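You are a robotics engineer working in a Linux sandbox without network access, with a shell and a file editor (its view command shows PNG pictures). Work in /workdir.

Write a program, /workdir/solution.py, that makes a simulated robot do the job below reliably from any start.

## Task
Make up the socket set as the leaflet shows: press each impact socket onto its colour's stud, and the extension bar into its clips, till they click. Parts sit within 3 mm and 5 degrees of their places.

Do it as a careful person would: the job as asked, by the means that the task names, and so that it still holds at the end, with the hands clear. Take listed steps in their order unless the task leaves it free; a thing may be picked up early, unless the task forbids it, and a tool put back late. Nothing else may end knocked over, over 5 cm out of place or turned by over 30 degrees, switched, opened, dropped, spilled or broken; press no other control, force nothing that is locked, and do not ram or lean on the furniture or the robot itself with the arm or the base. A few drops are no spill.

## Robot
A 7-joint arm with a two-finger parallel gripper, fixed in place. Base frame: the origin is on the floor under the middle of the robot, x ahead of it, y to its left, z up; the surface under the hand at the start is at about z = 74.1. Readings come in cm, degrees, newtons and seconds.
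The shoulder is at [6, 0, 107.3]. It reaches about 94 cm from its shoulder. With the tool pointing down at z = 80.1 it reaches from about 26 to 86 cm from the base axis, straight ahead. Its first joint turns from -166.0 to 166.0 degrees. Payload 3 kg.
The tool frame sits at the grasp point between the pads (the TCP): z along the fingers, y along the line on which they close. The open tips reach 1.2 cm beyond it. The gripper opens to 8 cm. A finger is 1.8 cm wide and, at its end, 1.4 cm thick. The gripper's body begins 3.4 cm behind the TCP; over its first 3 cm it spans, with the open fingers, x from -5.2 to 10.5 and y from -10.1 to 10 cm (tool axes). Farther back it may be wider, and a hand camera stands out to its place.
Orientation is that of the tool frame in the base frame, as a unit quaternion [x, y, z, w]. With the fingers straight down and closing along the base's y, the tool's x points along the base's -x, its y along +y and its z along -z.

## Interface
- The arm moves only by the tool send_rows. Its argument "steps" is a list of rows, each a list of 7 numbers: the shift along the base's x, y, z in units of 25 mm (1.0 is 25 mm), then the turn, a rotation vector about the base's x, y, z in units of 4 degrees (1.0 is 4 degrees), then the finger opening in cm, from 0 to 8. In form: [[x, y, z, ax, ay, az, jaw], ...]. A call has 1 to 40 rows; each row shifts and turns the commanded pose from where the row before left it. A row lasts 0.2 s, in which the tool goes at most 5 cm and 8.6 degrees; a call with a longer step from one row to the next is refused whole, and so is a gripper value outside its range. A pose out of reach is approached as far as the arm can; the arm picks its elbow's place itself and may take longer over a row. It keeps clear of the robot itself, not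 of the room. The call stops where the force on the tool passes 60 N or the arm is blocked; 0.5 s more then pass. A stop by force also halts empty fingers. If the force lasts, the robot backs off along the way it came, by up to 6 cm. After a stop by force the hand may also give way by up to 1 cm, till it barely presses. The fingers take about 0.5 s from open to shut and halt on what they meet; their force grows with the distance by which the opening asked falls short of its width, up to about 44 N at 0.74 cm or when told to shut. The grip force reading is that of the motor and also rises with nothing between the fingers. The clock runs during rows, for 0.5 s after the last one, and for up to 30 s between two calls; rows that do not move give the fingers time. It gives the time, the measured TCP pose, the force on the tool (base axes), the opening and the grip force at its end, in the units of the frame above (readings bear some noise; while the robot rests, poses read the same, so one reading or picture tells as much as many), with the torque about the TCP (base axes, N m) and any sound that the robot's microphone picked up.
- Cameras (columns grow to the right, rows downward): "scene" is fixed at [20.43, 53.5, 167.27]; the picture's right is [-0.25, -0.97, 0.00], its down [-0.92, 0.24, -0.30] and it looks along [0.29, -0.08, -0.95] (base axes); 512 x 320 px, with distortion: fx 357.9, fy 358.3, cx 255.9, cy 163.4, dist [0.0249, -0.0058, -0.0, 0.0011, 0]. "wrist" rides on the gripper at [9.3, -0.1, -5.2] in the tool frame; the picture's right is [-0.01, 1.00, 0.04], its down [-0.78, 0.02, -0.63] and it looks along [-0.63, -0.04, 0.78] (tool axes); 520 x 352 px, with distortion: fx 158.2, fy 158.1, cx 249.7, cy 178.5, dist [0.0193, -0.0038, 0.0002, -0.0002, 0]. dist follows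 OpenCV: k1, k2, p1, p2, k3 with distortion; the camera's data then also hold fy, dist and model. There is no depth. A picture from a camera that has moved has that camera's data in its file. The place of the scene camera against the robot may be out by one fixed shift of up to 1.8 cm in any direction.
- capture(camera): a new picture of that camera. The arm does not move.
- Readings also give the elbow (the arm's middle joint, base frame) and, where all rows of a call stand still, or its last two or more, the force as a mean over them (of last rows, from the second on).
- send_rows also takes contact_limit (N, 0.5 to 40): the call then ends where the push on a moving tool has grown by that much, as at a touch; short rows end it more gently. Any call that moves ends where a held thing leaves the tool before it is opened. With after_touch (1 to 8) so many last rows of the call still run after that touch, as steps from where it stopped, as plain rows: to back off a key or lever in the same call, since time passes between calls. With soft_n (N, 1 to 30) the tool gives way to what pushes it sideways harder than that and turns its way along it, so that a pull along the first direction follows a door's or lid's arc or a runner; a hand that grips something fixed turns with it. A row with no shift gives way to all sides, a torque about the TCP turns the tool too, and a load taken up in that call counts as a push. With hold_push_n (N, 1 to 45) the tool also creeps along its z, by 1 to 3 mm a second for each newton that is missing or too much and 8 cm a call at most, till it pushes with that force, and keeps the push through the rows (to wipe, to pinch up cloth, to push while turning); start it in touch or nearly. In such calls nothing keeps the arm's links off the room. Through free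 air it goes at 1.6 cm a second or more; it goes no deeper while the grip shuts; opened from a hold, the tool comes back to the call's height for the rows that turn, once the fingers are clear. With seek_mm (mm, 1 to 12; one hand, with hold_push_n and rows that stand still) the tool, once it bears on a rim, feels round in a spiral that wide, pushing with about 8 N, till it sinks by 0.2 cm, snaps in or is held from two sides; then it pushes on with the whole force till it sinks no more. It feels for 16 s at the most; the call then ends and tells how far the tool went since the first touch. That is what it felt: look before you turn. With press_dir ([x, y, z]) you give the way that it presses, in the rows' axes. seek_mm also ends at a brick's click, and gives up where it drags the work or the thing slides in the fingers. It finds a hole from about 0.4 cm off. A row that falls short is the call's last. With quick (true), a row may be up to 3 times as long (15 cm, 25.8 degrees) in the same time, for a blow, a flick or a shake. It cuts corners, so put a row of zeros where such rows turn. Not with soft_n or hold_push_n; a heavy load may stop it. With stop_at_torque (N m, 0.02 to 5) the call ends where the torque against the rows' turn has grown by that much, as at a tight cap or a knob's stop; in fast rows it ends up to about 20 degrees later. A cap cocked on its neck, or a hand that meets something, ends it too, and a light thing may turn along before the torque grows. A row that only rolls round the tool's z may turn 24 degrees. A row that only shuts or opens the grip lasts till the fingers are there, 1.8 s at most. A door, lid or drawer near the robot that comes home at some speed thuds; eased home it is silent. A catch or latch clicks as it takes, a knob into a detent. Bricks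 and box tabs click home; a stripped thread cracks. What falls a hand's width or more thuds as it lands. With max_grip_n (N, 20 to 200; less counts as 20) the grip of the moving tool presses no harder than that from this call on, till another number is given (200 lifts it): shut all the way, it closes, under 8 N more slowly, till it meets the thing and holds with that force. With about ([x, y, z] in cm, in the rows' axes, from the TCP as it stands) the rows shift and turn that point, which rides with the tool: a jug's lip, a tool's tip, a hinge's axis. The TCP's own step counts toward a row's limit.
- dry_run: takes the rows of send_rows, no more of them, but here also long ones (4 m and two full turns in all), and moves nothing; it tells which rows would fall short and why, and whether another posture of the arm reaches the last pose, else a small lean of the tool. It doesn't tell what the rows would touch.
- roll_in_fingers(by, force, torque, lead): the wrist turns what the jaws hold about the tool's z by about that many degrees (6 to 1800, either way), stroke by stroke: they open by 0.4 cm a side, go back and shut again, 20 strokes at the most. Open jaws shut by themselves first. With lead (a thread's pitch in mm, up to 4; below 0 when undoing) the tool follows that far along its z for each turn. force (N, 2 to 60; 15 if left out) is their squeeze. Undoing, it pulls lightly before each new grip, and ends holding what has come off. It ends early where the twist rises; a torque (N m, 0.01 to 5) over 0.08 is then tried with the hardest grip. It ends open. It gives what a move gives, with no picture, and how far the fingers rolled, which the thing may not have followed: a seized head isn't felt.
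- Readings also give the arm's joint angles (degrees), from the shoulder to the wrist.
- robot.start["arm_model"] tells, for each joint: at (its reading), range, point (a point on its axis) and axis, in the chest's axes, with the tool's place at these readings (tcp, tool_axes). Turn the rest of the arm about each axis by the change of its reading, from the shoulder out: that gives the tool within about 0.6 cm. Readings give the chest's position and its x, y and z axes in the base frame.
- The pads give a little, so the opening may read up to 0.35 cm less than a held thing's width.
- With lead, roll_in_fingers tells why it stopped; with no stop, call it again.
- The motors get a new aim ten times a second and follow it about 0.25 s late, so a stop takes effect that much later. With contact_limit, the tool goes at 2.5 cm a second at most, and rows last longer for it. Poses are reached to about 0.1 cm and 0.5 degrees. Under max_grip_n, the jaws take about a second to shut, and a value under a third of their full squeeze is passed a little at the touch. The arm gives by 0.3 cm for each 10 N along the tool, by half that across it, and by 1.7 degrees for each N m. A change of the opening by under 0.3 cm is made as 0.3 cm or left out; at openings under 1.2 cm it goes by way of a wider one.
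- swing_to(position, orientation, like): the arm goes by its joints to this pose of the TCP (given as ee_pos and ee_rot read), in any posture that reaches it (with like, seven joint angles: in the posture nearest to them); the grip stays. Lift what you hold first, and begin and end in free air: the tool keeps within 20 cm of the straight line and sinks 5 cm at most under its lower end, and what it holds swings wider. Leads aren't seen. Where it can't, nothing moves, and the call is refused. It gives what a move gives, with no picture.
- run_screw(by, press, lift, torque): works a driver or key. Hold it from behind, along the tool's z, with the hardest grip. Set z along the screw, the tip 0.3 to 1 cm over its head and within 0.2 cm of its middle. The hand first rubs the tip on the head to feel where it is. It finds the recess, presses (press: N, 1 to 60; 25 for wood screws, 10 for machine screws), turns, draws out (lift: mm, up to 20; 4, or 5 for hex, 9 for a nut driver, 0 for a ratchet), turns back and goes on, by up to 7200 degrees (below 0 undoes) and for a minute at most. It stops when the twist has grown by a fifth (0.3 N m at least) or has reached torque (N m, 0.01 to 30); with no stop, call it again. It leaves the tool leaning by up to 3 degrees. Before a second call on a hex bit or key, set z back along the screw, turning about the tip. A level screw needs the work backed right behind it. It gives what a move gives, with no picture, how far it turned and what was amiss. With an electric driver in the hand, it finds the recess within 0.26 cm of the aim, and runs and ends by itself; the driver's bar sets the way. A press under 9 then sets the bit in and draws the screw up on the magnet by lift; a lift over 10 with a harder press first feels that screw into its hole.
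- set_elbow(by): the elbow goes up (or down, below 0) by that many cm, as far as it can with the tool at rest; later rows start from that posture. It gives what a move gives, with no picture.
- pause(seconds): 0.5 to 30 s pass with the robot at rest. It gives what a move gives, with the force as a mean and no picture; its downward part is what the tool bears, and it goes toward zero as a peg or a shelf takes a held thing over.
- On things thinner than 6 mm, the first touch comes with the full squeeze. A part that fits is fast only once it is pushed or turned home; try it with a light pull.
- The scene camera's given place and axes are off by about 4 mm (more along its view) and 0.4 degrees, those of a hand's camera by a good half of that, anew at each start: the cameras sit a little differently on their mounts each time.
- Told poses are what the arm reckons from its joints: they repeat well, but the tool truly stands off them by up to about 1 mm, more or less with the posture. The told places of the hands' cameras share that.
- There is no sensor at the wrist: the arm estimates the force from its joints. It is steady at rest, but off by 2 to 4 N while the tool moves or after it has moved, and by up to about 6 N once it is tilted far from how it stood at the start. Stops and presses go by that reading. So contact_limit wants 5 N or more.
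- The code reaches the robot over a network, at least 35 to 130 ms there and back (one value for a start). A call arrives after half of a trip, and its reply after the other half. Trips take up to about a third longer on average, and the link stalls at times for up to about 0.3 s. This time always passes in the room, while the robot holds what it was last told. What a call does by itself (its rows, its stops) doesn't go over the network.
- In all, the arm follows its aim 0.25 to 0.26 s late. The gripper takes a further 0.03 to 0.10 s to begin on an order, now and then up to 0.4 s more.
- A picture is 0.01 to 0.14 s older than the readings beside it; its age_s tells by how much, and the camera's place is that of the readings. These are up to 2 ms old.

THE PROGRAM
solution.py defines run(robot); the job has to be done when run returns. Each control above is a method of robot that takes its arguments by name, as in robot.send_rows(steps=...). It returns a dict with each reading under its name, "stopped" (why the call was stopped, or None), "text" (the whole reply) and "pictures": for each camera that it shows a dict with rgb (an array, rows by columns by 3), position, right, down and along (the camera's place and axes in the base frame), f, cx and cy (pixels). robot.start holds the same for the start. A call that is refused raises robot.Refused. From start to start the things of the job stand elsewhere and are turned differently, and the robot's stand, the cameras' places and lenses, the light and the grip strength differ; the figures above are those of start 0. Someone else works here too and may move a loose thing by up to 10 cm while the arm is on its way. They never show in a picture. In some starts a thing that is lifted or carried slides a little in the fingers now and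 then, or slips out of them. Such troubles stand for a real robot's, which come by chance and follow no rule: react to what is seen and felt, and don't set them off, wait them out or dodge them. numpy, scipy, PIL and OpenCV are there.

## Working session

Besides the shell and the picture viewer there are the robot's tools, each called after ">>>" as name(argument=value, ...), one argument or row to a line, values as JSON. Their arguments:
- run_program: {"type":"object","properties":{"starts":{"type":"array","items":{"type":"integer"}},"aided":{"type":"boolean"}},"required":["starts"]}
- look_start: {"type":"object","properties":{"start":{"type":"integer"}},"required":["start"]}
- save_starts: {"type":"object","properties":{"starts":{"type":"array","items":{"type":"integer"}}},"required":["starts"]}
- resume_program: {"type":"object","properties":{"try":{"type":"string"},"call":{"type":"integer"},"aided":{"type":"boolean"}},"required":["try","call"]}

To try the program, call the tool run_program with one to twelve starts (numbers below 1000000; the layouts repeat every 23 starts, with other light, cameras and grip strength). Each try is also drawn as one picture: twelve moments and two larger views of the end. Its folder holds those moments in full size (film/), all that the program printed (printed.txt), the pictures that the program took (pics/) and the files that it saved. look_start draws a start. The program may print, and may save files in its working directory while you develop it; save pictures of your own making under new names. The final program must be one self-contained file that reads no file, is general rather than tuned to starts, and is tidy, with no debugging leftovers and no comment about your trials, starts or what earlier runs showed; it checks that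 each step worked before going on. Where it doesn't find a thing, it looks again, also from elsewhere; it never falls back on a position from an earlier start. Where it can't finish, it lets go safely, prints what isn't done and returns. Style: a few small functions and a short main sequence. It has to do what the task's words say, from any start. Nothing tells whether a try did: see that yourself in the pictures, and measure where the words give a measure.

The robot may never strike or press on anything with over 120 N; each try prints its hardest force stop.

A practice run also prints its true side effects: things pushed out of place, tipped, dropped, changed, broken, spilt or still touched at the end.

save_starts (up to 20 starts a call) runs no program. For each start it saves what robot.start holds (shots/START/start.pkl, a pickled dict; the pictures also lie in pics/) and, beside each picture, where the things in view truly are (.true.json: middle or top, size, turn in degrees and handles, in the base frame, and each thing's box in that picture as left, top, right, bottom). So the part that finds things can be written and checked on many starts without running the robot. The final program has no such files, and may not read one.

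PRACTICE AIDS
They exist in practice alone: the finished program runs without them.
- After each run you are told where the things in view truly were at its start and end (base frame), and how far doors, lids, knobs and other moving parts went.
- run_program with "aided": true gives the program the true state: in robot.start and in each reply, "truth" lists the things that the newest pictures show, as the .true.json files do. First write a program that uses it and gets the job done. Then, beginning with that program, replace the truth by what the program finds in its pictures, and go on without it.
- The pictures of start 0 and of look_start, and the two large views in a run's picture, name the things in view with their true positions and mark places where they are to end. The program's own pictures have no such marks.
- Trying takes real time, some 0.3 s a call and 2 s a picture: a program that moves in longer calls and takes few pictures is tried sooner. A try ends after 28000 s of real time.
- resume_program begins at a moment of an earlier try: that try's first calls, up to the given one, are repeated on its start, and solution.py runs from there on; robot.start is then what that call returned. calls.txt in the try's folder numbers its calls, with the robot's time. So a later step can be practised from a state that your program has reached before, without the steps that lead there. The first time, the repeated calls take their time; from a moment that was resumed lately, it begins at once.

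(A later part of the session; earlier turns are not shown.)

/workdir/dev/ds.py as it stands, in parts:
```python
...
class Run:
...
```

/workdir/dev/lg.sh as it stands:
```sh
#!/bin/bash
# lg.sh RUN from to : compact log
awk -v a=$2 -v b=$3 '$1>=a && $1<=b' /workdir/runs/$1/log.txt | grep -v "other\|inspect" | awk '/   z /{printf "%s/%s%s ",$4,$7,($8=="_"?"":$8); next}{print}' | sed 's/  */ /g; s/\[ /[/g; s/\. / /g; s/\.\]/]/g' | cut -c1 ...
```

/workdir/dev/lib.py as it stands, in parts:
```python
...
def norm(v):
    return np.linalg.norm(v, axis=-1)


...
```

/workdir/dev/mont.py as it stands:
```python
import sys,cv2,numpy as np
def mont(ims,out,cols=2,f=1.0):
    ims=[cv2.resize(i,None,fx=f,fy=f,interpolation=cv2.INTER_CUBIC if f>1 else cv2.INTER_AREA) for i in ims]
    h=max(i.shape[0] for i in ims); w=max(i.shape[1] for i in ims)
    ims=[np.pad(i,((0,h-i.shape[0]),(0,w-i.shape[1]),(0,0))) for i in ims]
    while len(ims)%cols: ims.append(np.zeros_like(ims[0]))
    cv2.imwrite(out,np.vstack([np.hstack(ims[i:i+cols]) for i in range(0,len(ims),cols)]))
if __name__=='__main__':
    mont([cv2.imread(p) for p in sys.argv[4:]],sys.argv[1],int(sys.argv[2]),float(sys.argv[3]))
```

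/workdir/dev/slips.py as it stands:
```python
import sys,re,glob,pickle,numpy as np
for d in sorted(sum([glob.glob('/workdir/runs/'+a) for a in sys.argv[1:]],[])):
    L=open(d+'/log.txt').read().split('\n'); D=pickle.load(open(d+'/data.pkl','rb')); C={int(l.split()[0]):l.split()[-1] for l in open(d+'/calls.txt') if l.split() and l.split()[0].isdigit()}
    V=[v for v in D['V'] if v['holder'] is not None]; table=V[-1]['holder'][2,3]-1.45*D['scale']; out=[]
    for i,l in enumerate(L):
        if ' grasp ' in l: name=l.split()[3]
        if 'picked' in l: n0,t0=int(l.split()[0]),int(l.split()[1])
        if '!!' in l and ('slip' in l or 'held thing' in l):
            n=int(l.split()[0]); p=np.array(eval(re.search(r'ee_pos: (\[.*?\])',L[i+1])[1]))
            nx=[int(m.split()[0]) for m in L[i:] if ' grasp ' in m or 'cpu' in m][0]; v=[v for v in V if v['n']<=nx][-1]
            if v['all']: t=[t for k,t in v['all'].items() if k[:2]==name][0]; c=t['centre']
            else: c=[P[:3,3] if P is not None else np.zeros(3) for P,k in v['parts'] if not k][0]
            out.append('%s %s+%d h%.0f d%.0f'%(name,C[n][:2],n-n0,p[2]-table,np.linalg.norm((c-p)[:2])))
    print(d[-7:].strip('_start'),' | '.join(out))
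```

>>> run_program(
  starts=[62,63,64,65,66,67,68,69,70,71,72,73],
  aided=true,
)

```text
start 62: the program ran to its end; ended at 877 s after 668 calls; force stops 0; side effects: none; picture: runs/043_start62/film.png
truly, at the start (base frame, cm): socket holder middle [56.7, 52.6, 76.5], turned -43.0 degrees; fifteen-millimetre impact socket middle [41.4, 47.0, 76.0], turned -15.0 degrees; seventeen-millimetre impact socket middle [34.1, 62.5, 76.9], turned -56.0 degrees; nineteen-millimetre impact socket middle [52.6, 32.9, 76.1], turned -2.0 degrees; twenty-one-millimetre impact socket middle [37.9, 66.2, 77.2], turned 117.0 degrees; twenty-two-millimetre impact socket middle [35.4, 80.7, 76.6], turned 33.0 degrees; twenty-four-millimetre impact socket middle [39.0, 62.5, 77.7], turned 150.0 degrees; twenty-seven-millimetre impact socket middle [60.8, 30.8, 77.7], turned 101.0 degrees; thirty-millimetre impact socket middle [83.6, 19.2, 76.8], turned -33.0 degrees; long extension bar middle [32.0, 59.6, 77.2], turned -43.0 degrees; pump crank middle [14.5, 72.8, 78.8], turned -21.0 degrees
truly, at the end (base frame, cm): socket holder middle [56.7, 52.6, 76.5], turned -43.0 degrees; fifteen-millimetre impact socket middle [49.9, 58.3, 78.1], turned -135.0 degrees; seventeen-millimetre impact socket middle [54.2, 54.3, 78.1], turned -134.0 degrees; nineteen-millimetre impact socket middle [58.5, 50.3, 78.1], turned -133.0 degrees; twenty-one-millimetre impact socket middle [62.8, 46.2, 78.2], turned -133.0 degrees; twenty-two-millimetre impact socket middle [53.9, 62.6, 78.1], turned 48.0 degrees; twenty-four-millimetre impact socket middle [58.2, 58.6, 78.2], turned 138.0 degrees; twenty-seven-millimetre impact socket middle [62.6, 54.6, 78.3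], turned 137.0 degrees; thirty-millimetre impact socket middle [66.9, 50.5, 78.3], turned 46.0 degrees; long extension bar middle [52.7, 48.2, 77.8], turned -43.0 degrees; socket set parts board middle [69.2, 29.6, 75.2], turned -53.0 degrees; socket set parts board middle [37.8, 65.7, 75.9], turned -43.0 degrees
All eight sockets and the extension bar have clicked home.
359:posture

start 63: the program ran to its end; ended at 820 s after 603 calls; force stops 0; side effects: none; picture: runs/043_start63/film.png
truly, at the start (base frame, cm): socket holder middle [45.1, 53.3, 75.7], turned -42.0 degrees; fifteen-millimetre impact socket middle [72.4, 31.1, 76.0], turned 5.0 degrees; seventeen-millimetre impact socket middle [27.7, 65.5, 76.0], turned 115.0 degrees; nineteen-millimetre impact socket middle [64.3, 39.2, 76.2], turned 92.0 degrees; twenty-one-millimetre impact socket middle [35.0, 70.5, 76.3], turned -128.0 degrees; twenty-two-millimetre impact socket middle [17.4, 57.4, 76.7], turned 14.0 degrees; twenty-four-millimetre impact socket middle [71.2, 27.1, 76.8], turned -125.0 degrees; twenty-seven-millimetre impact socket middle [16.6, 72.6, 76.8], turned 135.0 degrees; thirty-millimetre impact socket middle [50.6, 24.1, 76.8], turned -179.0 degrees; long extension bar middle [57.2, 24.7, 76.4], turned -50.0 degrees; socket set parts board middle [21.3, 66.9, 74.3], turned -43.0 degrees; socket set parts board middle [63.6, 30.1, 75.0], turned -50.0 degrees
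truly, at the end (base frame, cm): socket holder middle [45.1, 53.3, 75.7], turned -42.0 degrees; fifteen-millimetre impact socket middle [38.4, 58.8, 77.3], turned -131.0 degrees; seventeen-millimetre impact socket middle [42.6, 54.9, 77.2], turned -132.0 degrees; nineteen-millimetre impact socket middle [46.9, 51.1, 77.2], turned 48.0 degrees; twenty-one-millimetre impact socket middle [51.2, 47.2, 77.3], turned -133.0 degrees; twenty-two-millimetre impact socket middle [42.2, 63.0, 77.2], turned 48.0 degrees; twenty-four-millimetre impact socket middle [46.5, 59.2, 77.3], turned -132.0 degrees; twenty-seven-millimetre impact socket middle [50.8, 55.3, 77.3], turned 138.0 degrees; thirty-millimetre impact socket middle [55.0, 51.5, 77.3], turned -132.0 degrees; long extension bar middle [41.2, 49.0, 76.9], turned -42.0 degrees; socket set parts board middle [63.5, 30.1, 75.0], turned -50.0 degrees; socket set parts board middle [21.3, 66.9, 74.3], turned -43.0 degrees
All eight sockets and the extension bar have clicked home.
93:slip 485:slip

start 64: the program ran to its end; ended at 831 s after 615 calls; force stops 0; side effects: none; picture: runs/043_start64/film.png
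truly, at the start (base frame, cm): socket holder middle [53.1, -0.9, 76.2], turned -141.0 degrees; fifteen-millimetre impact socket middle [43.4, 21.7, 76.5], turned 163.0 degrees; seventeen-millimetre impact socket middle [40.8, 29.6, 76.5], turned -165.0 degrees; nineteen-millimetre impact socket middle [40.6, -27.1, 75.8], turned -153.0 degrees; twenty-one-millimetre impact socket middle [42.0, 18.3, 76.8], turned 78.0 degrees; twenty-two-millimetre impact socket middle [53.0, 28.6, 77.1], turned -76.0 degrees; twenty-four-millimetre impact socket middle [71.5, -21.6, 77.2], turned 7.0 degrees; twenty-seven-millimetre impact socket middle [50.8, -19.6, 77.2], turned 32.0 degrees; thirty-millimetre impact socket middle [71.5, -2.3, 76.4], turned -134.0 degrees; long extension bar middle [57.3, 22.3, 76.8], turned 84.0 degrees; socket set parts board middle [49.6, 23.0, 75.6], turned 84.0 degrees; socket set parts board middle [62.9, -21.8, 74.9], turned 101.0 degrees; leaflet middle [88.7, 1.9, 88.3], turned -86.0 degrees
truly, at the end (base frame, cm): socket holder middle [46.5, -5.8, 76.2], turned -138.0 degrees; fifteen-millimetre impact socket middle [52.3, -0.1, 77.7], turned -137.0 degrees; seventeen-millimetre impact socket middle [48.3, -3.7, 77.6], turned -138.0 degrees; nineteen-millimetre impact socket middle [44.2, -7.3, 77.6], turned -138.0 degrees; twenty-one-millimetre impact socket middle [40.2, -10.9, 77.6], turned 132.0 degrees; twenty-two-millimetre impact socket middle [55.9, -4.2, 77.6], turned -139.0 degrees; twenty-four-millimetre impact socket middle [51.9, -7.7, 77.8], turned -48.0 degrees; twenty-seven-millimetre impact socket middle [47.8, -11.3, 77.8], turned 41.0 degrees; thirty-millimetre impact socket middle [43.8, -14.9, 77.7], turned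 -138.0 degrees; long extension bar middle [42.9, -1.8, 77.4], turned -139.0 degrees; socket set parts board middle [49.6, 23.0, 75.6], turned 84.0 degrees; socket set parts board middle [62.9, -21.8, 74.9], turned 101.0 degrees; leaflet middle [88.7, 1.9, 88.3], turned -86.0 degrees
All eight sockets and the extension bar have clicked home.
19:posture 25:survey 63:slip 512:posture 592:posture

start 65: the program ran to its end; ended at 1476 s after 1138 calls; force stops 0; side effects: none; picture: runs/043_start65/film.png
truly, at the start (base frame, cm): socket holder middle [57.8, 41.2, 74.9], turned -51.0 degrees; fifteen-millimetre impact socket middle [77.6, 15.4, 75.3], turned -27.0 degrees; seventeen-millimetre impact socket middle [48.6, 60.3, 75.3], turned 45.0 degrees; nineteen-millimetre impact socket middle [82.1, 19.0, 75.5], turned -108.0 degrees; twenty-one-millimetre impact socket middle [29.4, 56.2, 75.6], turned 107.0 degrees; twenty-two-millimetre impact socket middle [38.7, 41.0, 75.1], turned -26.0 degrees; twenty-four-millimetre impact socket middle [64.0, 13.7, 76.1], turned -152.0 degrees; twenty-seven-millimetre impact socket middle [40.1, 29.5, 75.2], turned -23.0 degrees; thirty-millimetre impact socket middle [87.9, 13.9, 75.2], turned -102.0 degrees; long extension bar middle [68.2, 16.2, 75.7], turned -49.0 degrees
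truly, at the end (base frame, cm): socket holder middle [57.8, 41.2, 74.9], turned -51.0 degrees; fifteen-millimetre impact socket middle [51.8, 47.9, 76.5], turned 39.0 degrees; seventeen-millimetre impact socket middle [55.6, 43.3, 76.5], turned 131.0 degrees; nineteen-millimetre impact socket middle [95.4, 45.7, 74.5], turned -113.0 degrees; twenty-one-millimetre impact socket middle [63.2, 33.9, 76.5], turned -141.0 degrees; twenty-two-millimetre impact socket middle [56.5, 51.7, 76.6], turned -51.0 degrees; twenty-four-millimetre impact socket middle [60.3, 47.1, 76.6], turned -140.0 degrees; twenty-seven-millimetre impact socket middle [64.1, 42.4, 76.6], turned -50.0 degrees; thirty-millimetre impact socket middle [67.9, 37.7, 76.6], turned 130.0 degrees; long extension bar middle [68.2, 16.2, 75.7], turned -49.0 degrees; pump crank middle [12.5, 73.3, 77.4], turned -63.0 degrees
Stopped: the 19 mm socket was not found. Not fitted: 19 mm socket, extension bar.
179:nopick 30 200:slip 211:miss 30 224:posture 235:survey 288:slip 290:nopick 30 458:STOP changed by as much as was as 459:nopick 17 509:slip 533:slip 555:slip 566:miss 17 579:posture 590:survey 940:miss 19

start 66: the program ran to its end; ended at 976 s after 694 calls; force stops 0; side effects: none; picture: runs/043_start66/film.png
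truly, at the start (base frame, cm): socket holder middle [70.9, 13.1, 75.9], turned -5.0 degrees; fifteen-millimetre impact socket middle [77.3, -21.0, 75.3], turned -152.0 degrees; seventeen-millimetre impact socket middle [80.2, 26.7, 75.3], turned -23.0 degrees; nineteen-millimetre impact socket middle [76.7, -12.2, 76.3], turned -138.0 degrees; twenty-one-millimetre impact socket middle [57.5, 45.6, 76.5], turned 129.0 degrees; twenty-two-millimetre impact socket middle [73.4, 28.7, 76.0], turned -129.0 degrees; twenty-four-millimetre impact socket middle [66.4, 43.6, 77.0], turned -127.0 degrees; twenty-seven-millimetre impact socket middle [80.6, -0.2, 77.0], turned 170.0 degrees; thirty-millimetre impact socket middle [94.4, -9.2, 76.1], turned 32.0 degrees; long extension bar middle [63.1, -9.2, 76.5], turned -80.0 degrees
truly, at the end (base frame, cm): socket holder middle [70.9, 13.1, 75.9], turned -5.0 degrees; fifteen-millimetre impact socket middle [62.1, 13.4, 77.4], turned -94.0 degrees; seventeen-millimetre impact socket middle [68.0, 12.9, 77.4], turned 85.0 degrees; nineteen-millimetre impact socket middle [73.8, 12.4, 77.4], turned -6.0 degrees; twenty-one-millimetre impact socket middle [79.6, 12.0, 77.4], turned -94.0 degrees; twenty-two-millimetre impact socket middle [62.6, 19.2, 77.4], turned 176.0 degrees; twenty-four-millimetre impact socket middle [68.4, 18.7, 77.5], turned 176.0 degrees; twenty-seven-millimetre impact socket middle [74.3, 18.2, 77.5], turned 176.0 degrees; thirty-millimetre impact socket middle [80.1, 17.8, 77.5], turned -95.0 degrees; long extension bar middle [70.4, 7.2, 77.1], turned -4.0 degrees; socket set parts board middle [71.3, -7.8, 75.2], turned -80.0 degrees
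All eight sockets and the extension bar have clicked home.

start 67: the program ran to its end; ended at 846 s after 637 calls; force stops 0; side effects: none; picture: runs/043_start67/film.png
truly, at the start (base frame, cm): socket holder middle [66.5, -12.7, 75.6], turned -107.0 degrees; fifteen-millimetre impact socket middle [72.1, -28.9, 75.9], turned 81.0 degrees; seventeen-millimetre impact socket middle [48.8, -3.8, 75.0], turned -127.0 degrees; nineteen-millimetre impact socket middle [47.0, -32.2, 75.2], turned 131.0 degrees; twenty-one-millimetre impact socket middle [71.8, 12.4, 76.2], turned 101.0 degrees; twenty-two-millimetre impact socket middle [74.5, 23.7, 75.7], turned -109.0 degrees; twenty-four-millimetre impact socket middle [51.6, -46.6, 75.7], turned 5.0 degrees; twenty-seven-millimetre impact socket middle [69.2, 19.2, 76.6], turned 134.0 degrees; thirty-millimetre impact socket middle [70.0, -50.4, 75.7], turned 156.0 degrees; long extension bar middle [57.0, -34.6, 76.2], turned -96.0 degrees; socket set parts board middle [65.0, -35.5, 74.9], turned -96.0 degrees
truly, at the end (base frame, cm): socket holder middle [66.5, -12.7, 75.6], turned -107.0 degrees; fifteen-millimetre impact socket middle [68.6, -4.6, 77.0], turned 162.0 degrees; seventeen-millimetre impact socket middle [66.9, -10.0, 77.0], turned 164.0 degrees; nineteen-millimetre impact socket middle [65.3, -15.3, 77.0], turned 163.0 degrees; twenty-one-millimetre impact socket middle [63.7, -20.7, 77.0], turned -107.0 degrees; twenty-two-millimetre impact socket middle [73.9, -6.2, 77.0], turned -107.0 degrees; twenty-four-millimetre impact socket middle [72.3, -11.6, 77.1], turned 72.0 degrees; twenty-seven-millimetre impact socket middle [70.6, -16.9, 77.1], turned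 73.0 degrees; thirty-millimetre impact socket middle [69.0, -22.3, 77.1], turned 165.0 degrees; long extension bar middle [61.1, -11.1, 76.7], turned -107.0 degrees; socket set parts board middle [70.4, 12.2, 74.3], turned -111.0 degrees; socket set parts board middle [64.9, -35.5, 74.9], turned -96.0 degrees
All eight sockets and the extension bar have clicked home.
633:press_home ex True True

start 68: the program ran to its end; ended at 1130 s after 875 calls; force stops 0; side effects: none; picture: runs/043_start68/film.png
truly, at the start (base frame, cm): socket holder middle [45.1, 51.5, 75.1], turned -39.0 degrees; fifteen-millimetre impact socket middle [34.3, 44.0, 74.6], turned -48.0 degrees; seventeen-millimetre impact socket middle [18.1, 65.6, 75.5], turned -34.0 degrees; nineteen-millimetre impact socket middle [40.3, 39.1, 74.7], turned 25.0 degrees; twenty-one-millimetre impact socket middle [19.2, 77.9, 74.9], turned 111.0 degrees; twenty-two-millimetre impact socket middle [33.7, 82.5, 75.6], turned -44.0 degrees; twenty-four-millimetre impact socket middle [75.3, 29.2, 75.3], turned -77.0 degrees; twenty-seven-millimetre impact socket middle [29.5, 62.3, 76.2], turned 27.0 degrees; thirty-millimetre impact socket middle [82.5, 44.8, 75.3], turned 163.0 degrees; long extension bar middle [59.4, 30.9, 75.8], turned -46.0 degrees; socket set parts board middle [65.1, 36.5, 74.5], turned -46.0 degrees; socket set parts board middle [28.4, 66.6, 73.8], turned -42.0 degrees; leaflet middle [63.0, 71.9, 86.7], turned -39.0 degrees
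truly, at the end (base frame, cm): socket holder middle [44.9, 51.3, 75.1], turned -39.0 degrees; fifteen-millimetre impact socket middle [38.2, 56.3, 76.6], turned -130.0 degrees; seventeen-millimetre impact socket middle [42.5, 52.7, 76.6], turned -40.0 degrees; nineteen-millimetre impact socket middle [46.9, 49.2, 76.6], turned -129.0 degrees; twenty-one-millimetre impact socket middle [51.2, 45.7, 76.6], turned -41.0 degrees; twenty-two-millimetre impact socket middle [41.7, 60.6, 76.6], turned -129.0 degrees; twenty-four-millimetre impact socket middle [46.1, 57.1, 76.7], turned -40.0 degrees; twenty-seven-millimetre impact socket middle [50.4, 53.5, 76.7], turned -39.0 degrees; thirty-millimetre impact socket middle [54.8, 50.0, 76.7], turned 52.0 degrees; long extension bar middle [41.4, 46.9, 76.3], turned -39.0 degrees; socket set parts board middle [28.5, 66.6, 73.8], turned -42.0 degrees; socket set parts board middle [65.1, 36.5, 74.5], turned -46.0 degrees
All eight sockets and the extension bar have clicked home.

start 69: the program ran to its end; ended at 1072 s after 829 calls; force stops 0; side effects: none; picture: runs/043_start69/film.png
truly, at the start (base frame, cm): socket holder middle [48.8, 53.5, 75.8], turned -42.0 degrees; fifteen-millimetre impact socket middle [58.8, 63.2, 75.3], turned 29.0 degrees; seventeen-millimetre impact socket middle [43.9, 41.1, 75.3], turned 141.0 degrees; nineteen-millimetre impact socket middle [46.0, 35.3, 75.4], turned 178.0 degrees; twenty-one-millimetre impact socket middle [36.5, 70.9, 76.4], turned -170.0 degrees; twenty-two-millimetre impact socket middle [25.8, 56.4, 76.8], turned 48.0 degrees; twenty-four-millimetre impact socket middle [63.2, 28.7, 76.9], turned 54.0 degrees; twenty-seven-millimetre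 impact socket middle [36.4, 40.1, 76.0], turned -20.0 degrees; thirty-millimetre impact socket middle [72.1, 34.9, 76.9], turned 0.0 degrees; long extension bar middle [55.2, 23.9, 76.5], turned -41.0 degrees; socket set parts board middle [60.4, 30.0, 75.2], turned -41.0 degrees
truly, at the end (base frame, cm): socket holder middle [48.8, 53.5, 75.8], turned -42.0 degrees; fifteen-millimetre impact socket middle [42.4, 58.8, 77.3], turned 138.0 degrees; seventeen-millimetre impact socket middle [46.5, 55.1, 77.3], turned -133.0 degrees; nineteen-millimetre impact socket middle [50.6, 51.3, 77.3], turned -133.0 degrees; twenty-one-millimetre impact socket middle [54.6, 47.6, 77.3], turned -132.0 degrees; twenty-two-millimetre impact socket middle [46.1, 62.9, 77.3], turned 48.0 degrees; twenty-four-millimetre impact socket middle [50.2, 59.2, 77.4], turned 46.0 degrees; twenty-seven-millimetre impact socket middle [54.3, 55.4, 77.4], turned -43.0 degrees; thirty-millimetre impact socket middle [58.4, 51.7, 77.4], turned 48.0 degrees; long extension bar middle [45.0, 49.4, 77.0], turned -42.0 degrees; socket set parts board middle [60.4, 30.0, 75.2], turned -41.0 degrees; socket set parts board middle [28.9, 64.9, 74.5], turned -35.0 degrees
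All eight sockets and the extension bar have clicked home.
199:noentry 78.57 275:noentry 78.58

start 70: the program ran to its end; ended at 1084 s after 794 calls; force stops 0; side effects: none; picture: runs/043_start70/film.png
truly, at the start (base frame, cm): socket holder middle [54.8, 8.1, 75.6], turned 1.0 degrees; fifteen-millimetre impact socket middle [51.0, -6.8, 75.1], turned 103.0 degrees; seventeen-millimetre impact socket middle [53.3, 21.2, 75.1], turned 5.0 degrees; nineteen-millimetre impact socket middle [63.0, -28.0, 75.3], turned 136.0 degrees; twenty-one-millimetre impact socket middle [77.3, 14.1, 75.4], turned 95.0 degrees; twenty-two-millimetre impact socket middle [80.9, 42.8, 75.7], turned 175.0 degrees; twenty-four-millimetre impact socket middle [70.6, 7.6, 75.8], turned -85.0 degrees; twenty-seven-millimetre impact socket middle [56.1, 32.0, 76.7], turned -1.0 degrees; thirty-millimetre impact socket middle [75.4, -26.1, 75.8], turned 160.0 degrees; long extension bar middle [58.1, -17.6, 75.7], turned -163.0 degrees; socket set parts board middle [65.7, -15.2, 75.0], turned -79.0 degrees
truly, at the end (base frame, cm): socket holder middle [54.3, 7.9, 75.6], turned 1.0 degrees; fifteen-millimetre impact socket middle [46.2, 7.4, 77.0], turned -180.0 degrees; seventeen-millimetre impact socket middle [51.6, 7.5, 77.0], turned -180.0 degrees; nineteen-millimetre impact socket middle [57.0, 7.6, 77.0], turned -177.0 degrees; twenty-one-millimetre impact socket middle [62.3, 7.8, 77.0], turned -178.0 degrees; twenty-two-millimetre impact socket middle [46.1, 12.7, 77.0], turned -88.0 degrees; twenty-four-millimetre impact socket middle [51.5, 12.9, 77.1], turned -89.0 degrees; twenty-seven-millimetre impact socket middle [56.8, 13.0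, 77.1], turned 2.0 degrees; thirty-millimetre impact socket middle [62.2, 13.1, 77.1], turned -179.0 degrees; long extension bar middle [54.4, 2.6, 76.7], turned 1.0 degrees; socket set parts board middle [65.7, -15.2, 75.0], turned -79.0 degrees; socket set parts board middle [65.1, 31.0, 74.4], turned -108.0 degrees
All eight sockets and the extension bar have clicked home.

start 71: the program ran to its end; ended at 877 s after 636 calls; force stops 0; side effects: none; picture: runs/043_start71/film.png
truly, at the start (base frame, cm): socket holder middle [64.8, 0.0, 76.5], turned -107.0 degrees; fifteen-millimetre impact socket middle [77.7, -11.0, 75.9], turned 111.0 degrees; seventeen-millimetre impact socket middle [79.1, 27.8, 76.0], turned 149.0 degrees; nineteen-millimetre impact socket middle [54.1, 25.0, 77.0], turned 0.0 degrees; twenty-one-millimetre impact socket middle [61.4, 34.0, 77.1], turned 165.0 degrees; twenty-two-millimetre impact socket middle [73.9, -26.1, 77.5], turned 138.0 degrees; twenty-four-millimetre impact socket middle [46.9, -4.4, 76.7], turned -72.0 degrees; twenty-seven-millimetre impact socket middle [57.6, -20.6, 77.6], turned 116.0 degrees; thirty-millimetre impact socket middle [47.5, -18.0, 76.7], turned 88.0 degrees; long extension bar middle [66.7, 30.3, 77.2], turned 111.0 degrees
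truly, at the end (base frame, cm): socket holder middle [64.8, 0.0, 76.5], turned -107.0 degrees; fifteen-millimetre impact socket middle [66.8, 8.3, 78.1], turned -107.0 degrees; seventeen-millimetre impact socket middle [65.2, 2.8, 78.0], turned -17.0 degrees; nineteen-millimetre impact socket middle [63.6, -2.6, 78.0], turned 161.0 degrees; twenty-one-millimetre impact socket middle [61.9, -8.1, 78.0], turned -106.0 degrees; twenty-two-millimetre impact socket middle [72.3, 6.7, 78.0], turned 163.0 degrees; twenty-four-millimetre impact socket middle [70.7, 1.2, 78.1], turned -106.0 degrees; twenty-seven-millimetre impact socket middle [69.0, -4.3, 78.1], turned 164.0 degrees; thirty-millimetre impact socket middle [67.4, -9.8, 78.1], turned 73.0 degrees; long extension bar middle [59.3, 1.6, 77.7], turned -106.0 degrees; socket set parts board middle [59.0, 27.4, 75.9], turned 111.0 degrees; socket set parts board middle [64.1, -27.8, 75.2], turned 82.0 degrees
All eight sockets and the extension bar have clicked home.

start 72: the program ran to its end; ended at 971 s after 758 calls; force stops 0; side effects: none; picture: runs/043_start72/film.png
truly, at the start (base frame, cm): socket holder middle [65.2, -3.0, 76.6], turned -102.0 degrees; fifteen-millimetre impact socket middle [78.6, -8.4, 76.1], turned -80.0 degrees; seventeen-millimetre impact socket middle [57.2, 16.1, 77.0], turned 42.0 degrees; nineteen-millimetre impact socket middle [70.2, -28.8, 77.1], turned 113.0 degrees; twenty-one-millimetre impact socket middle [72.8, 20.8, 77.2], turned -150.0 degrees; twenty-two-millimetre impact socket middle [51.6, 8.1, 76.7], turned -85.0 degrees; twenty-four-millimetre impact socket middle [47.5, 0.4, 76.8], turned -40.0 degrees; twenty-seven-millimetre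 impact socket middle [79.1, 30.1, 76.8], turned -57.0 degrees; thirty-millimetre impact socket middle [78.5, -33.7, 76.8], turned -87.0 degrees; long extension bar middle [50.3, -28.1, 77.3], turned -91.0 degrees; socket set parts board middle [58.1, -28.2, 76.0], turned -91.0 degrees
truly, at the end (base frame, cm): socket holder middle [65.2, -3.0, 76.6], turned -102.0 degrees; fifteen-millimetre impact socket middle [66.5, 4.9, 78.0], turned -104.0 degrees; seventeen-millimetre impact socket middle [65.4, -0.3, 78.0], turned 169.0 degrees; nineteen-millimetre impact socket middle [64.3, -5.6, 78.0], turned -103.0 degrees; twenty-one-millimetre impact socket middle [63.2, -10.9, 78.0], turned 169.0 degrees; twenty-two-millimetre impact socket middle [71.7, 3.9, 78.0], turned -101.0 degrees; twenty-four-millimetre impact socket middle [70.6, -1.4, 78.1], turned -103.0 degrees; twenty-seven-millimetre impact socket middle [69.6, -6.7, 78.1], turned 78.0 degrees; thirty-millimetre impact socket middle [68.5, -12.0, 78.1], turned -11.0 degrees; long extension bar middle [59.9, -2.0, 77.7], turned -102.0 degrees; socket set parts board middle [66.8, 20.2, 75.4], turned -110.0 degrees; socket set parts board middle [58.1, -28.2, 76.0], turned -91.0 degrees
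All eight sockets and the extension bar have clicked home.
53:miss 24 54:posture 66:posture 77:survey

start 73: the program ran to its end; ended at 938 s after 684 calls; force stops 0; side effects: none; picture: runs/043_start73/film.png
truly, at the start (base frame, cm): socket holder middle [60.8, 29.5, 74.9], turned -152.0 degrees; fifteen-millimetre impact socket middle [51.5, 15.1, 74.3], turned -164.0 degrees; seventeen-millimetre impact socket middle [78.4, 23.8, 74.4], turned 15.0 degrees; nineteen-millimetre impact socket middle [72.7, -5.7, 74.5], turned -174.0 degrees; twenty-one-millimetre impact socket middle [47.1, 41.9, 74.6], turned 49.0 degrees; twenty-two-millimetre impact socket middle [50.2, 50.8, 75.8], turned -96.0 degrees; twenty-four-millimetre impact socket middle [91.2, 1.4, 75.1], turned 106.0 degrees; twenty-seven-millimetre impact socket middle [63.8, 47.3, 75.9], turned -28.0 degrees; thirty-millimetre impact socket middle [54.5, 5.0, 75.5], turned -48.0 degrees; long extension bar middle [61.8, 5.5, 75.0], turned 152.0 degrees; socket set parts board middle [61.6, 53.6, 73.6], turned -57.0 degrees
truly, at the end (base frame, cm): socket holder middle [60.8, 29.5, 74.9], turned -152.0 degrees; fifteen-millimetre impact socket middle [68.0, 33.6, 76.4], turned -63.0 degrees; seventeen-millimetre impact socket middle [63.1, 31.1, 76.3], turned -62.0 degrees; nineteen-millimetre impact socket middle [58.2, 28.5, 76.3], turned -151.0 degrees; twenty-one-millimetre impact socket middle [53.3, 26.0, 76.3], turned -153.0 degrees; twenty-two-millimetre impact socket middle [70.5, 28.8, 76.3], turned -63.0 degrees; twenty-four-millimetre impact socket middle [65.7, 26.2, 76.4], turned -152.0 degrees; twenty-seven-millimetre impact socket middle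 [60.8, 23.7, 76.4], turned -62.0 degrees; thirty-millimetre impact socket middle [55.9, 21.1, 76.4], turned -63.0 degrees; long extension bar middle [58.3, 34.4, 76.0], turned -152.0 degrees; socket set parts board middle [69.7, 6.0, 74.3], turned -86.0 degrees; socket set parts board middle [61.6, 53.6, 73.6], turned -57.0 degrees
All eight sockets and the extension bar have clicked home.
```

```bash
cd /workdir/dev; python - <<'E'
from ds import *
r=Run('043_start65'); last=None
for n,d in r.V.items():
    t=d['all'].get('19 mm socket')
    if t and (last is None or norm(np.subtract(t['centre'],last))>.2): print(n,t['centre'],t['yaw'],t['tilt']); last=t['centre']
print(r.D['ev'])
E
./lg.sh 043_start65 160 205 260 | grep -v " id " | head -22
```

```text
3 [82.1, 19.0, 75.5] -108.0 90
201 [85.2, 28.5, 75.5] -109.0 90
206 [95.4, 45.7, 74.5] -113.0 90
['179:nopick 30', '200:slip', '211:miss 30', '224:posture', '235:survey', '288:slip', '290:nopick 30', '458:STOP changed by as much as was as', '459:nopick 17', '509:slip', '533:slip', '555:slip', '566:miss 17', '579:posture', '590:survey', '940:miss 19', '948:miss 19', '957:miss 19', '968:miss 19', '981:posture', '992:survey', '1001:miss 19', '1011:miss 19', '1026:miss 19']
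78.03/32 78.04/32 77.54/24snap 166 190 pressed [45.76 72.29 77.73 0.29 0.43 -81.49]
166 190 FITTED 22 mm socket 4.25
170 197 look [10 81 86 -0 -20 -0] [10 53 0 75 -0 32 1] gap 7.96
83.16/1 174 202 look [9 80 83 0 -20 91] [8 54 1 78 -1 28 -90] gap 7.96
174 202 grasp 30 0.31 jaw 6.02 [9.6 83.1 76.5 12.4 -27.1 24.4] grip [0.69 0 1.2 ] [-0.5 -0 -0.87] spot [59.2 6 73.05] 2.05
81.61/2 179 210 look [10 83 81 13 -27 24] [8 62 2 68 26 25 -47] gap 6.05
179 210 pre 0.11 [-0.16 -0.25 -0.03] [87.9 13.9 75.1] ax[0 0 1] err[4.44 7.78 -0.05] tilt 0
179 210 !! nopick 30
183 214 look [11 81 85 -0 -20 44] [10 54 1 75 -2 31 -43] gap 7.96
83.79/0 187 218 look [6 72 84 -1 -40 44] [7 43 -1 111 4 -14 -48] gap 7.96
187 218 grasp 30 0.70 jaw 6.02 [4.5 77.7 76.6 0.1 -0.1 -61.7] grip [0 -0 1.38] [0 0 -1] spot [59.2 6 73.05] 0.70
81.33/0 81.04/-1 195 230 look [5 78 81 0 -0 -62] [5 62 -1 59 1 59 62] gap 6.05
195 230 pre 0.90 [-0.02 -0.01 0.02] [83.5 6.1 75.2] ax[-0 -0 1] err[0.02 0.02 -0.02] tilt 0
198 240 picked gap 4.49 of 4.42
200 244 !! slip
200 244 time_s: 243.7 ee_pos: [79.24, 20.75, 82.51] ee_rot: [0.305, 0.952, 0.002, 0.006] ft_force: [-0.1, 2.4, 0.1] torque: [-0.18, -0.24, -0.05] finger_gap: 0.0 grasp_force: 25.4 joint angles: [14.0, 55.9, 2.8, 68.8, -3.0, 54.6, 52.8] elbow: [35.79, 7.81, 118
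201 244 look [16 76 83 -0 -1 -51] [14 56 3 69 -3 55 53] gap 0.00
```

```bash
cd /workdir/dev; ./lg.sh 043_start69 176 300 230 | grep -v " id \|look\|holder" | head -16; echo; ./lg.sh 043_start65 445 460 200 | grep -v "look\|holder" | head -8; python slips.py '043*'
```

```text
178 226 picked gap 4.07 of 4.04
184 233 hand 0.97 [-0.01 0.01 -0.01] ang 0.16 roll 0.07 [58.4 51.7 83 ] ax[0 0.01 1 ] err[-0.05 0 -0.04] tilt 0
79.93/-4 79.85/-3 79.61/-2 79.57/-1 79.50/0 79.50/3 79.49/7 79.49/10 195 246 wiggle
79.46/12 79.46/14 79.46/15 199 250 !! noentry 78.57
205 255 hand 0.99 [-0 0.01 -0.02] ang 0.05 roll 0.04 [58.3 51.7 83 ] ax[0 0 1] err[0.01 0.04 0 ] tilt 0
79.91/-2 79.76/-2 79.61/-3 79.54/-1 79.50/1 79.43/5 79.43/6 79.43/10 216 269 wiggle
79.11/7 79.11/8 79.08/11 79.07/13 79.06/14 79.04/15 79.02/17 79.02/17 78.99/19 78.97/20 78.97/20 78.96/22 78.94/23 78.94/23 78.92/25 78.92/25 78.91/25 78.50/19snap 238 289 pressed [44.65 73.51 78.55 -0.01 -0.21 -57.03]
238 289 FITTED 30 mm socket 4.31
247 301 grasp 27 0.11 jaw 5.26 [52.9 50.3 77.2 0.2 0.1 -73.2] grip [0 0 1.2] [0 0 -1] spot [29.2 43.6 74.09] 0.77
252 308 pre 0.86 [0.04 0 0.05] [36.4 40.1 76 ] ax[0 -0 1] err[-0.01 0.04 0 ] tilt 0
255 317 picked gap 3.68 of 3.66
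261 324 hand 0.96 [-0.03 0.02 -0 ] ang 0.33 roll 0.39 [54.3 55.5 83 ] ax[-0 -0 1] err[-0.03 -0.01 -0.02] tilt 0
79.98/-2 79.80/-2 79.60/-2 79.58/-1 79.51/1 79.47/4 79.47/8 79.47/10 272 338 wiggle
79.42/11 79.42/14 275 341 !! noentry 78.58
281 346 hand 0.96 [0.01 0.01 -0.07] ang 0.06 roll -0.15 [54.3 55.4 83 ] ax[-0 -0 1] err[-0 0.05 0.03] tilt 0
84.08/-2 79.89/-1 79.72/-3 79.58/-2 79.53/0 79.48/3 79.43/5 79.41/6 79.39/7 79.33/10 79.04/9 79.04/12 79.04/12 79.04/14 79.02/17 79.01/16 79.01/19 78.99/20 

446 574 id 17 1 0.50 [48.7 60.3 75.3] ax[0.71 -0.7 -0.04] err[0.1 -0 -0.04] tilt 90
450 578 id 17 2 0.33 [48.6 60.3 75.4] ax[0.71 -0.71 -0.02] err[0.01 -0.01 0.09] tilt 90
450 578 grasp 17 4.23 jaw 4.20 [53.8 73.6 76 40.4 -6.3 -98.8] grip [0.59 0 1.28] [-0.77 -0 -0.64] spot [33.2 38.8 73.05] 1.67
457 590 pre 0.97 [-0.05 0.03 0 ] [48.6 60.3 75.4] ax[0.71 -0.71 -0.02] err[0.01 -0.01 0.09] tilt 90
458 596 !! STOP changed by as much as was as
458 596 time_s: 596.2 ee_pos: [49.55, 59.45, 76.44] ee_rot: [0.36, 0.866, 0.133, -0.321] ft_force: [0.0, 2.6, 0.7] torque: [-0.18, -0.21, 0.12] finger_gap: 4.14 grasp_force: 0.0 joint angles: [45.1, 6
459 597 !! nopick 17
62 
63 22 se+2 h7 d6 | 19 se+8 h8 d4
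64 24 se+2 h10 d6
65 30 se+2 h9 d19 | 30 se+32 h6 d2 | 17 se+2 h7 d11 | 17 se+2 h5 d8 | 17 se+2 h6 d14
66 
67 
68 
69 
70 
71 
72 
73 
```

```bash
cd /workdir && cat dev/build.sh && wc -l src/*.py && cat src/85_handle.py
```

```text
#!/bin/bash
# usage: build.sh [hook files...]  -> solution.py (and dev/lib.py without hooks)
cd /workdir
python3 - "$@" <<'PY'
import glob,sys
s='\n\n\n'.join(open(f).read().strip('\n') for f in sorted(glob.glob('src/*.py')))+'\n'
open('dev/lib.py','w').write(s)
open('solution.py','w').write(s+''.join(open(f).read() for f in sys.argv[1:]))
PY
python3 -c "import ast;ast.parse(open('solution.py').read())"
   17 src/00_head.py
   86 src/10_geometry.py
   80 src/20_kit.py
  157 src/30_arm.py
  116 src/40_view.py
  108 src/50_edges.py
  102 src/52_holder.py
  212 src/54_parts.py
  192 src/60_bench.py
  291 src/70_plan.py
  159 src/80_job.py
  245 src/85_handle.py
   17 src/90_main.py
 1782 total
# ---------------------------------------------------------------- handling the parts

GIVE = 0.04  # cm by which arm and pads yield to each newton of a push
FULL_PUSH = 48.0


def holding(job):
    """Shut the fingers, if they are not yet; tells whether the load is between them."""
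    job.arm.set_jaw(0)
    return job.arm.gap > 0.6 * job.load.thickness


def give_up_load(job):
    """Note that the load has slipped out, and is to be sought under the hand."""
    part, pose, job.load = job.load, job.arm.pose @ job.grip, None
    part.pose = frame(pose[:3, 3] * (X + Y) + (job.bench.table + 2) * Z, Z if part.is_socket else pose[:3, 2])


def nudge(job, part):
    """Draw a part out of a tight place, with the shut fingers lightly on top of it."""
    arm = job.arm
    arm.jaw = 0.0
    if plan := plan_nudge(job, part):
        touch, stroke = plan
        if job.travel(shift(0.8 * Z) @ touch):
            push(arm, arm.force, 7, touch[2, 3] - 0.5, X, Y)
            arm.move(shift(stroke) @ arm.aim, 0.4, contact_limit=16)


def pick(job, part):
    """Take the part; tells whether it is in the fingers."""
    arm, bench = job.arm, job.bench
    job.spot = bench.free_spot(part, part.pose, arm.shoulder)
    grasp = plan_grasp(job, part)
    part.misses += 1
    if grasp is None:
        nudge(job, part)
        return False
    arm.jaw = float(min(grasp.jaw, OPEN))
    arrived = job.travel(backed_off(grasp.pose, STANDOFF))
    pose, shares = fit_part([job.look()], part, part.pose, (0.4, 0.25, 0.15), (0.2, 0.2, 0.05, 3, 3, 3),
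                            bench.placed(part), rolled=True)
    if arrived and shares[0] > 0.55 and norm((pose - part.pose)[:3, 3]) < 0.6:
        if arm.move(grasp.pose, 0.15, contact_limit=8):
            job.load, job.grip = part, grasp.grip
            if holding(job) and arm.move(backed_off(grasp.pose, 2), 1):
                part.pose, part.misses, part.failed_grasps = None, 0, []
                return True
            job.load = None
            arm.set_jaw(grasp.jaw)
        arm.move(backed_off(arm.aim, 2))
    part.failed_grasps.append(grasp.pose)
    return False


def check_grip(job, view):
    """Bring the load's pose in the fingers up to date."""
    part, views = job.load, [view.relative_to(job.arm.pose)]
    best, spread = (0.6, job.grip), (0.3, 0.1, 0.3, 4, 4, 10) if part.is_socket else (0.3, 0.04, 0.04, 1, 0.6, 10)
    for slide, tip in product((0, 0.6, 1.2), (0, -20, 20)):
        start = turn(tip * Y) @ shift(-slide * job.arm.pose[2, :3]) @ job.grip
        grip, shares = measure_part(views, part, start, spread=spread)
        best = max(best, (shares[0] - 0.1 * bool(slide or tip), grip), key=first)
        if best[0] > 0.8:
            break
    job.grip = best[1]


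def check_spot(job, view):
    """Choose another free spot if the view shows that something lies on this one."""
    bench, pose = job.bench, job.arm.pose @ job.grip
    layer = np.where(view.cover(apply(pose, job.load.hull())), np.nan, view.ground)
    near = norm(bench.surface - job.spot) < job.load.length / 2 + 4
    taken = opened(near & bench.vacant & (view.read(np.float32(layer), bench.surface) < 0.2), 0.8)
    if taken.any():
        bench.unknown_distance = np.minimum(bench.unknown_distance, distance_to(taken))
        bench.vacant &= distance_to(taken) > 1
        check_holder(job, view)
        job.spot = bench.free_spot(job.load, pose, job.arm.shoulder)


def push(arm, rest, force, lowest, *unguided):
    """Press down in small steps up to a click, that force or that height; rest is what the force read in free air.
    The tool gives way sideways, but keeps its place along the directions in which nothing guides it."""
    anchor = arm.pose
    while not arm.heard_click and (felt := arm.force - rest)[2] < force and arm.pose[2, 3] > lowest:
        aside = 0.008 * felt * (X + Y)
        aside += sum(way * dot(way, 0.6 * (anchor - arm.pose)[:3, 3] - aside / 2) for way in unguided)
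        step = np.interp(felt[2], (10, 24), (0.16, 0.06))
        if not arm.follow([shift(aside - step * Z) @ arm.aim]):
            break


def rub(arm, along):
    """Draw the tool to and fro while it presses, up to a click: the clips take the bar at one place only."""
    for way in [1] * 7 + [-1] * 14 + [1] * 7:
        if arm.heard_click or not arm.follow([shift(0.1 * way * along) @ arm.aim]):
            break


def wiggle(arm):
    """Rub round a little, twisting to and fro, so that a part on the edge of its seat slides in."""
    arm.follow([shift(0.12 * ring(phase)) @ arm.aim @ turn(4 * ring(phase / 2)[1] * Z) for phase in range(0, 720, 60)]
               + [arm.aim])


def ease(arm, rest):
    """Take the push back without pulling."""
    for _ in range(3):
        if (arm.force - rest)[2] > 6:
            arm.follow([shift(0.8 * GIVE * (arm.force - rest)[2] * Z) @ arm.aim])


def let_go(job):
    """Open the fingers a little and draw them off the load."""
    arm = job.arm
    job.load.pose, job.load = arm.pose @ job.grip, None
    arm.set_jaw(arm.gap + 0.8)
    arm.move(backed_off(arm.aim, STANDOFF), 1)


def set_down(job, goal):
    """Lower the load until the table bears it, and let go."""
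    arm = job.arm
    if arm.move(shift(0.4 * Z) @ goal, 0.5, contact_limit=8):
        push(arm, arm.force, 4.5, goal[2, 3] - 0.3)
    let_go(job)


def press_home(job, part):
    """Press with the fingertips on a part that sits loosely on its seat; tells whether it is home."""
    arm, seat = job.arm, job.bench.holder @ part.seat
    arm.jaw, arm.heard_click = float(part.thickness - 1.4) if part.is_socket else 0.0, False
    _, goal = plan_touch(job, part, seat[:3, 3] + (part.length if part.is_socket else part.thickness) / 2 * Z)
    if not job.travel(shift(1.5 * Z) @ goal):
        return False
    rest, along, fully_down = arm.force, seat[:3, 2] * (X + Y), False
    if part.is_socket:
        push(arm, rest, FULL_PUSH, goal[2, 3] - 0.5, X, Y)
        fully_down = (arm.force - rest)[2] >= FULL_PUSH and arm.pose[2, 3] < goal[2, 3] + 0.1
    else:
        push(arm, rest, FULL_PUSH, goal[2, 3] - 0.6, along)
        rub(arm, along)
    arm.move(shift(3 * Z) @ goal, 1)
    return arm.heard_click or fully_down


def press_in(job, goal):
    """Press the load onto its seat and let go. If it does not go in, lift it again and tell so."""
    arm, part, scale = job.arm, job.load, job.bench.scale
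    if arm.move(shift((scale * STUD_HEIGHT + 0.35) * Z) @ goal, 0.5, contact_limit=8):
        rest, along = arm.force, (job.bench.holder @ part.seat)[:3, 2] * (X + Y)
        entered, lowest = goal[2, 3] + (0.75 if part.is_socket else 0.9) * scale, goal[2, 3] - 0.5
        push(arm, rest, 12, lowest, along)
        if arm.pose[2, 3] > entered and not arm.heard_click:
            wiggle(arm)
            push(arm, rest, 16, lowest, along)
        if arm.pose[2, 3] <= entered or arm.heard_click:
            push(arm, rest, FULL_PUSH, lowest, along)
            on_seat = arm.heard_click or (arm.force - rest)[2] > 10
            ease(arm, rest)
            let_go(job)
            presses = range((1 if part.is_socket else 3) if on_seat else 0)
            part.clicked = arm.heard_click or any(press_home(job, part) for _ in presses)
            return True
    arm.move(shift(3 * Z) @ arm.aim, 1)
    return False


def deliver(job):
    """Carry the load to its seat and press it home, or set it down where it can be taken better."""
    arm, part, misses = job.arm, job.load, 0
    for _ in range(10):
        cost, goal, kind = plan_place(job, part, job.grip, arm.aim, ALL_PLACES if misses < 3 else ASIDE)
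        if cost == np.inf:
            break
        job.travel(raised(job, goal))
        view = job.look()
        if not holding(job):
            give_up_load(job)
            return
        check_grip(job, view)
        if kind is not seat_places:
            check_spot(job, view)
        elif not check_holder(job, view):
            find_holder_again(job)
        cost, goal, _ = plan_place(job, part, job.grip, arm.aim, [kind])
        if cost == np.inf or norm((raised(job, goal) - arm.aim)[:3, 3]) > 3 or norm(turn_of(inv(goal) @ arm.aim)) > 50:
            continue
        if not arm.move(raised(job, goal), 1):
            continue
        if kind is not seat_places:
            set_down(job, goal)
            return
        if press_in(job, goal):
            return
        misses += 1
    raise CannotFinish(f"the {part.name} could not be put anywhere")


def on_its_seat(bench, part):
    offset = inv(bench.holder @ part.seat) @ part.pose
    rise = (part.pose - bench.holder @ part.seat)[:3, 3]
    return angle(offset[:3, 2], Z) < 10 and norm(rise[:2]) < 0.4 and rise[2] < 1.05 * bench.scale


def fit(job, part):
    """Bring one part from wherever it lies into its seat."""
    job.bench.relax_last_colour()
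    job.arm.heard_click = False
    for _ in range(30):
        job.arm.jaw = OPEN
        locate(job, part)
        part.clicked = job.arm.heard_click and on_its_seat(job.bench, part)  # it may have fallen home
        job.arm.heard_click = False
        if not part.clicked and pick(job, part):
            deliver(job)
        if part.clicked:
            return
        if part.misses == 8:
            raise CannotFinish(f"the {part.name} cannot be taken where it lies")
    raise CannotFinish(f"the {part.name} would not go home")


def secure(job):
    """If a fitted socket was heard to come loose, press on them in turn till it clicks again."""
    arm = job.arm
    for part in job.bench.parts:
        if arm.heard_stray_pop and part.clicked and part.is_socket:
            press_home(job, part)
            arm.heard_stray_pop = not arm.heard_click
    arm.heard_stray_pop = False


def withdraw(job):
    """Put down whatever is still held, and take the hand clear."""
    arm = job.arm
    if job.load:
        goal = plan_place(job, job.load, job.grip, arm.aim, ASIDE)[1]
        if goal is None:
            goal = next(plain_places(job, job.load, job.grip))[0] @ inv(job.grip)
        job.travel(raised(job, goal))
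        set_down(job, goal)
    if job.bench:
        job.travel(arm.polar_pose(arm.bearing(arm.aim[:3, 3]), 42, job.bench.table + 25))
```

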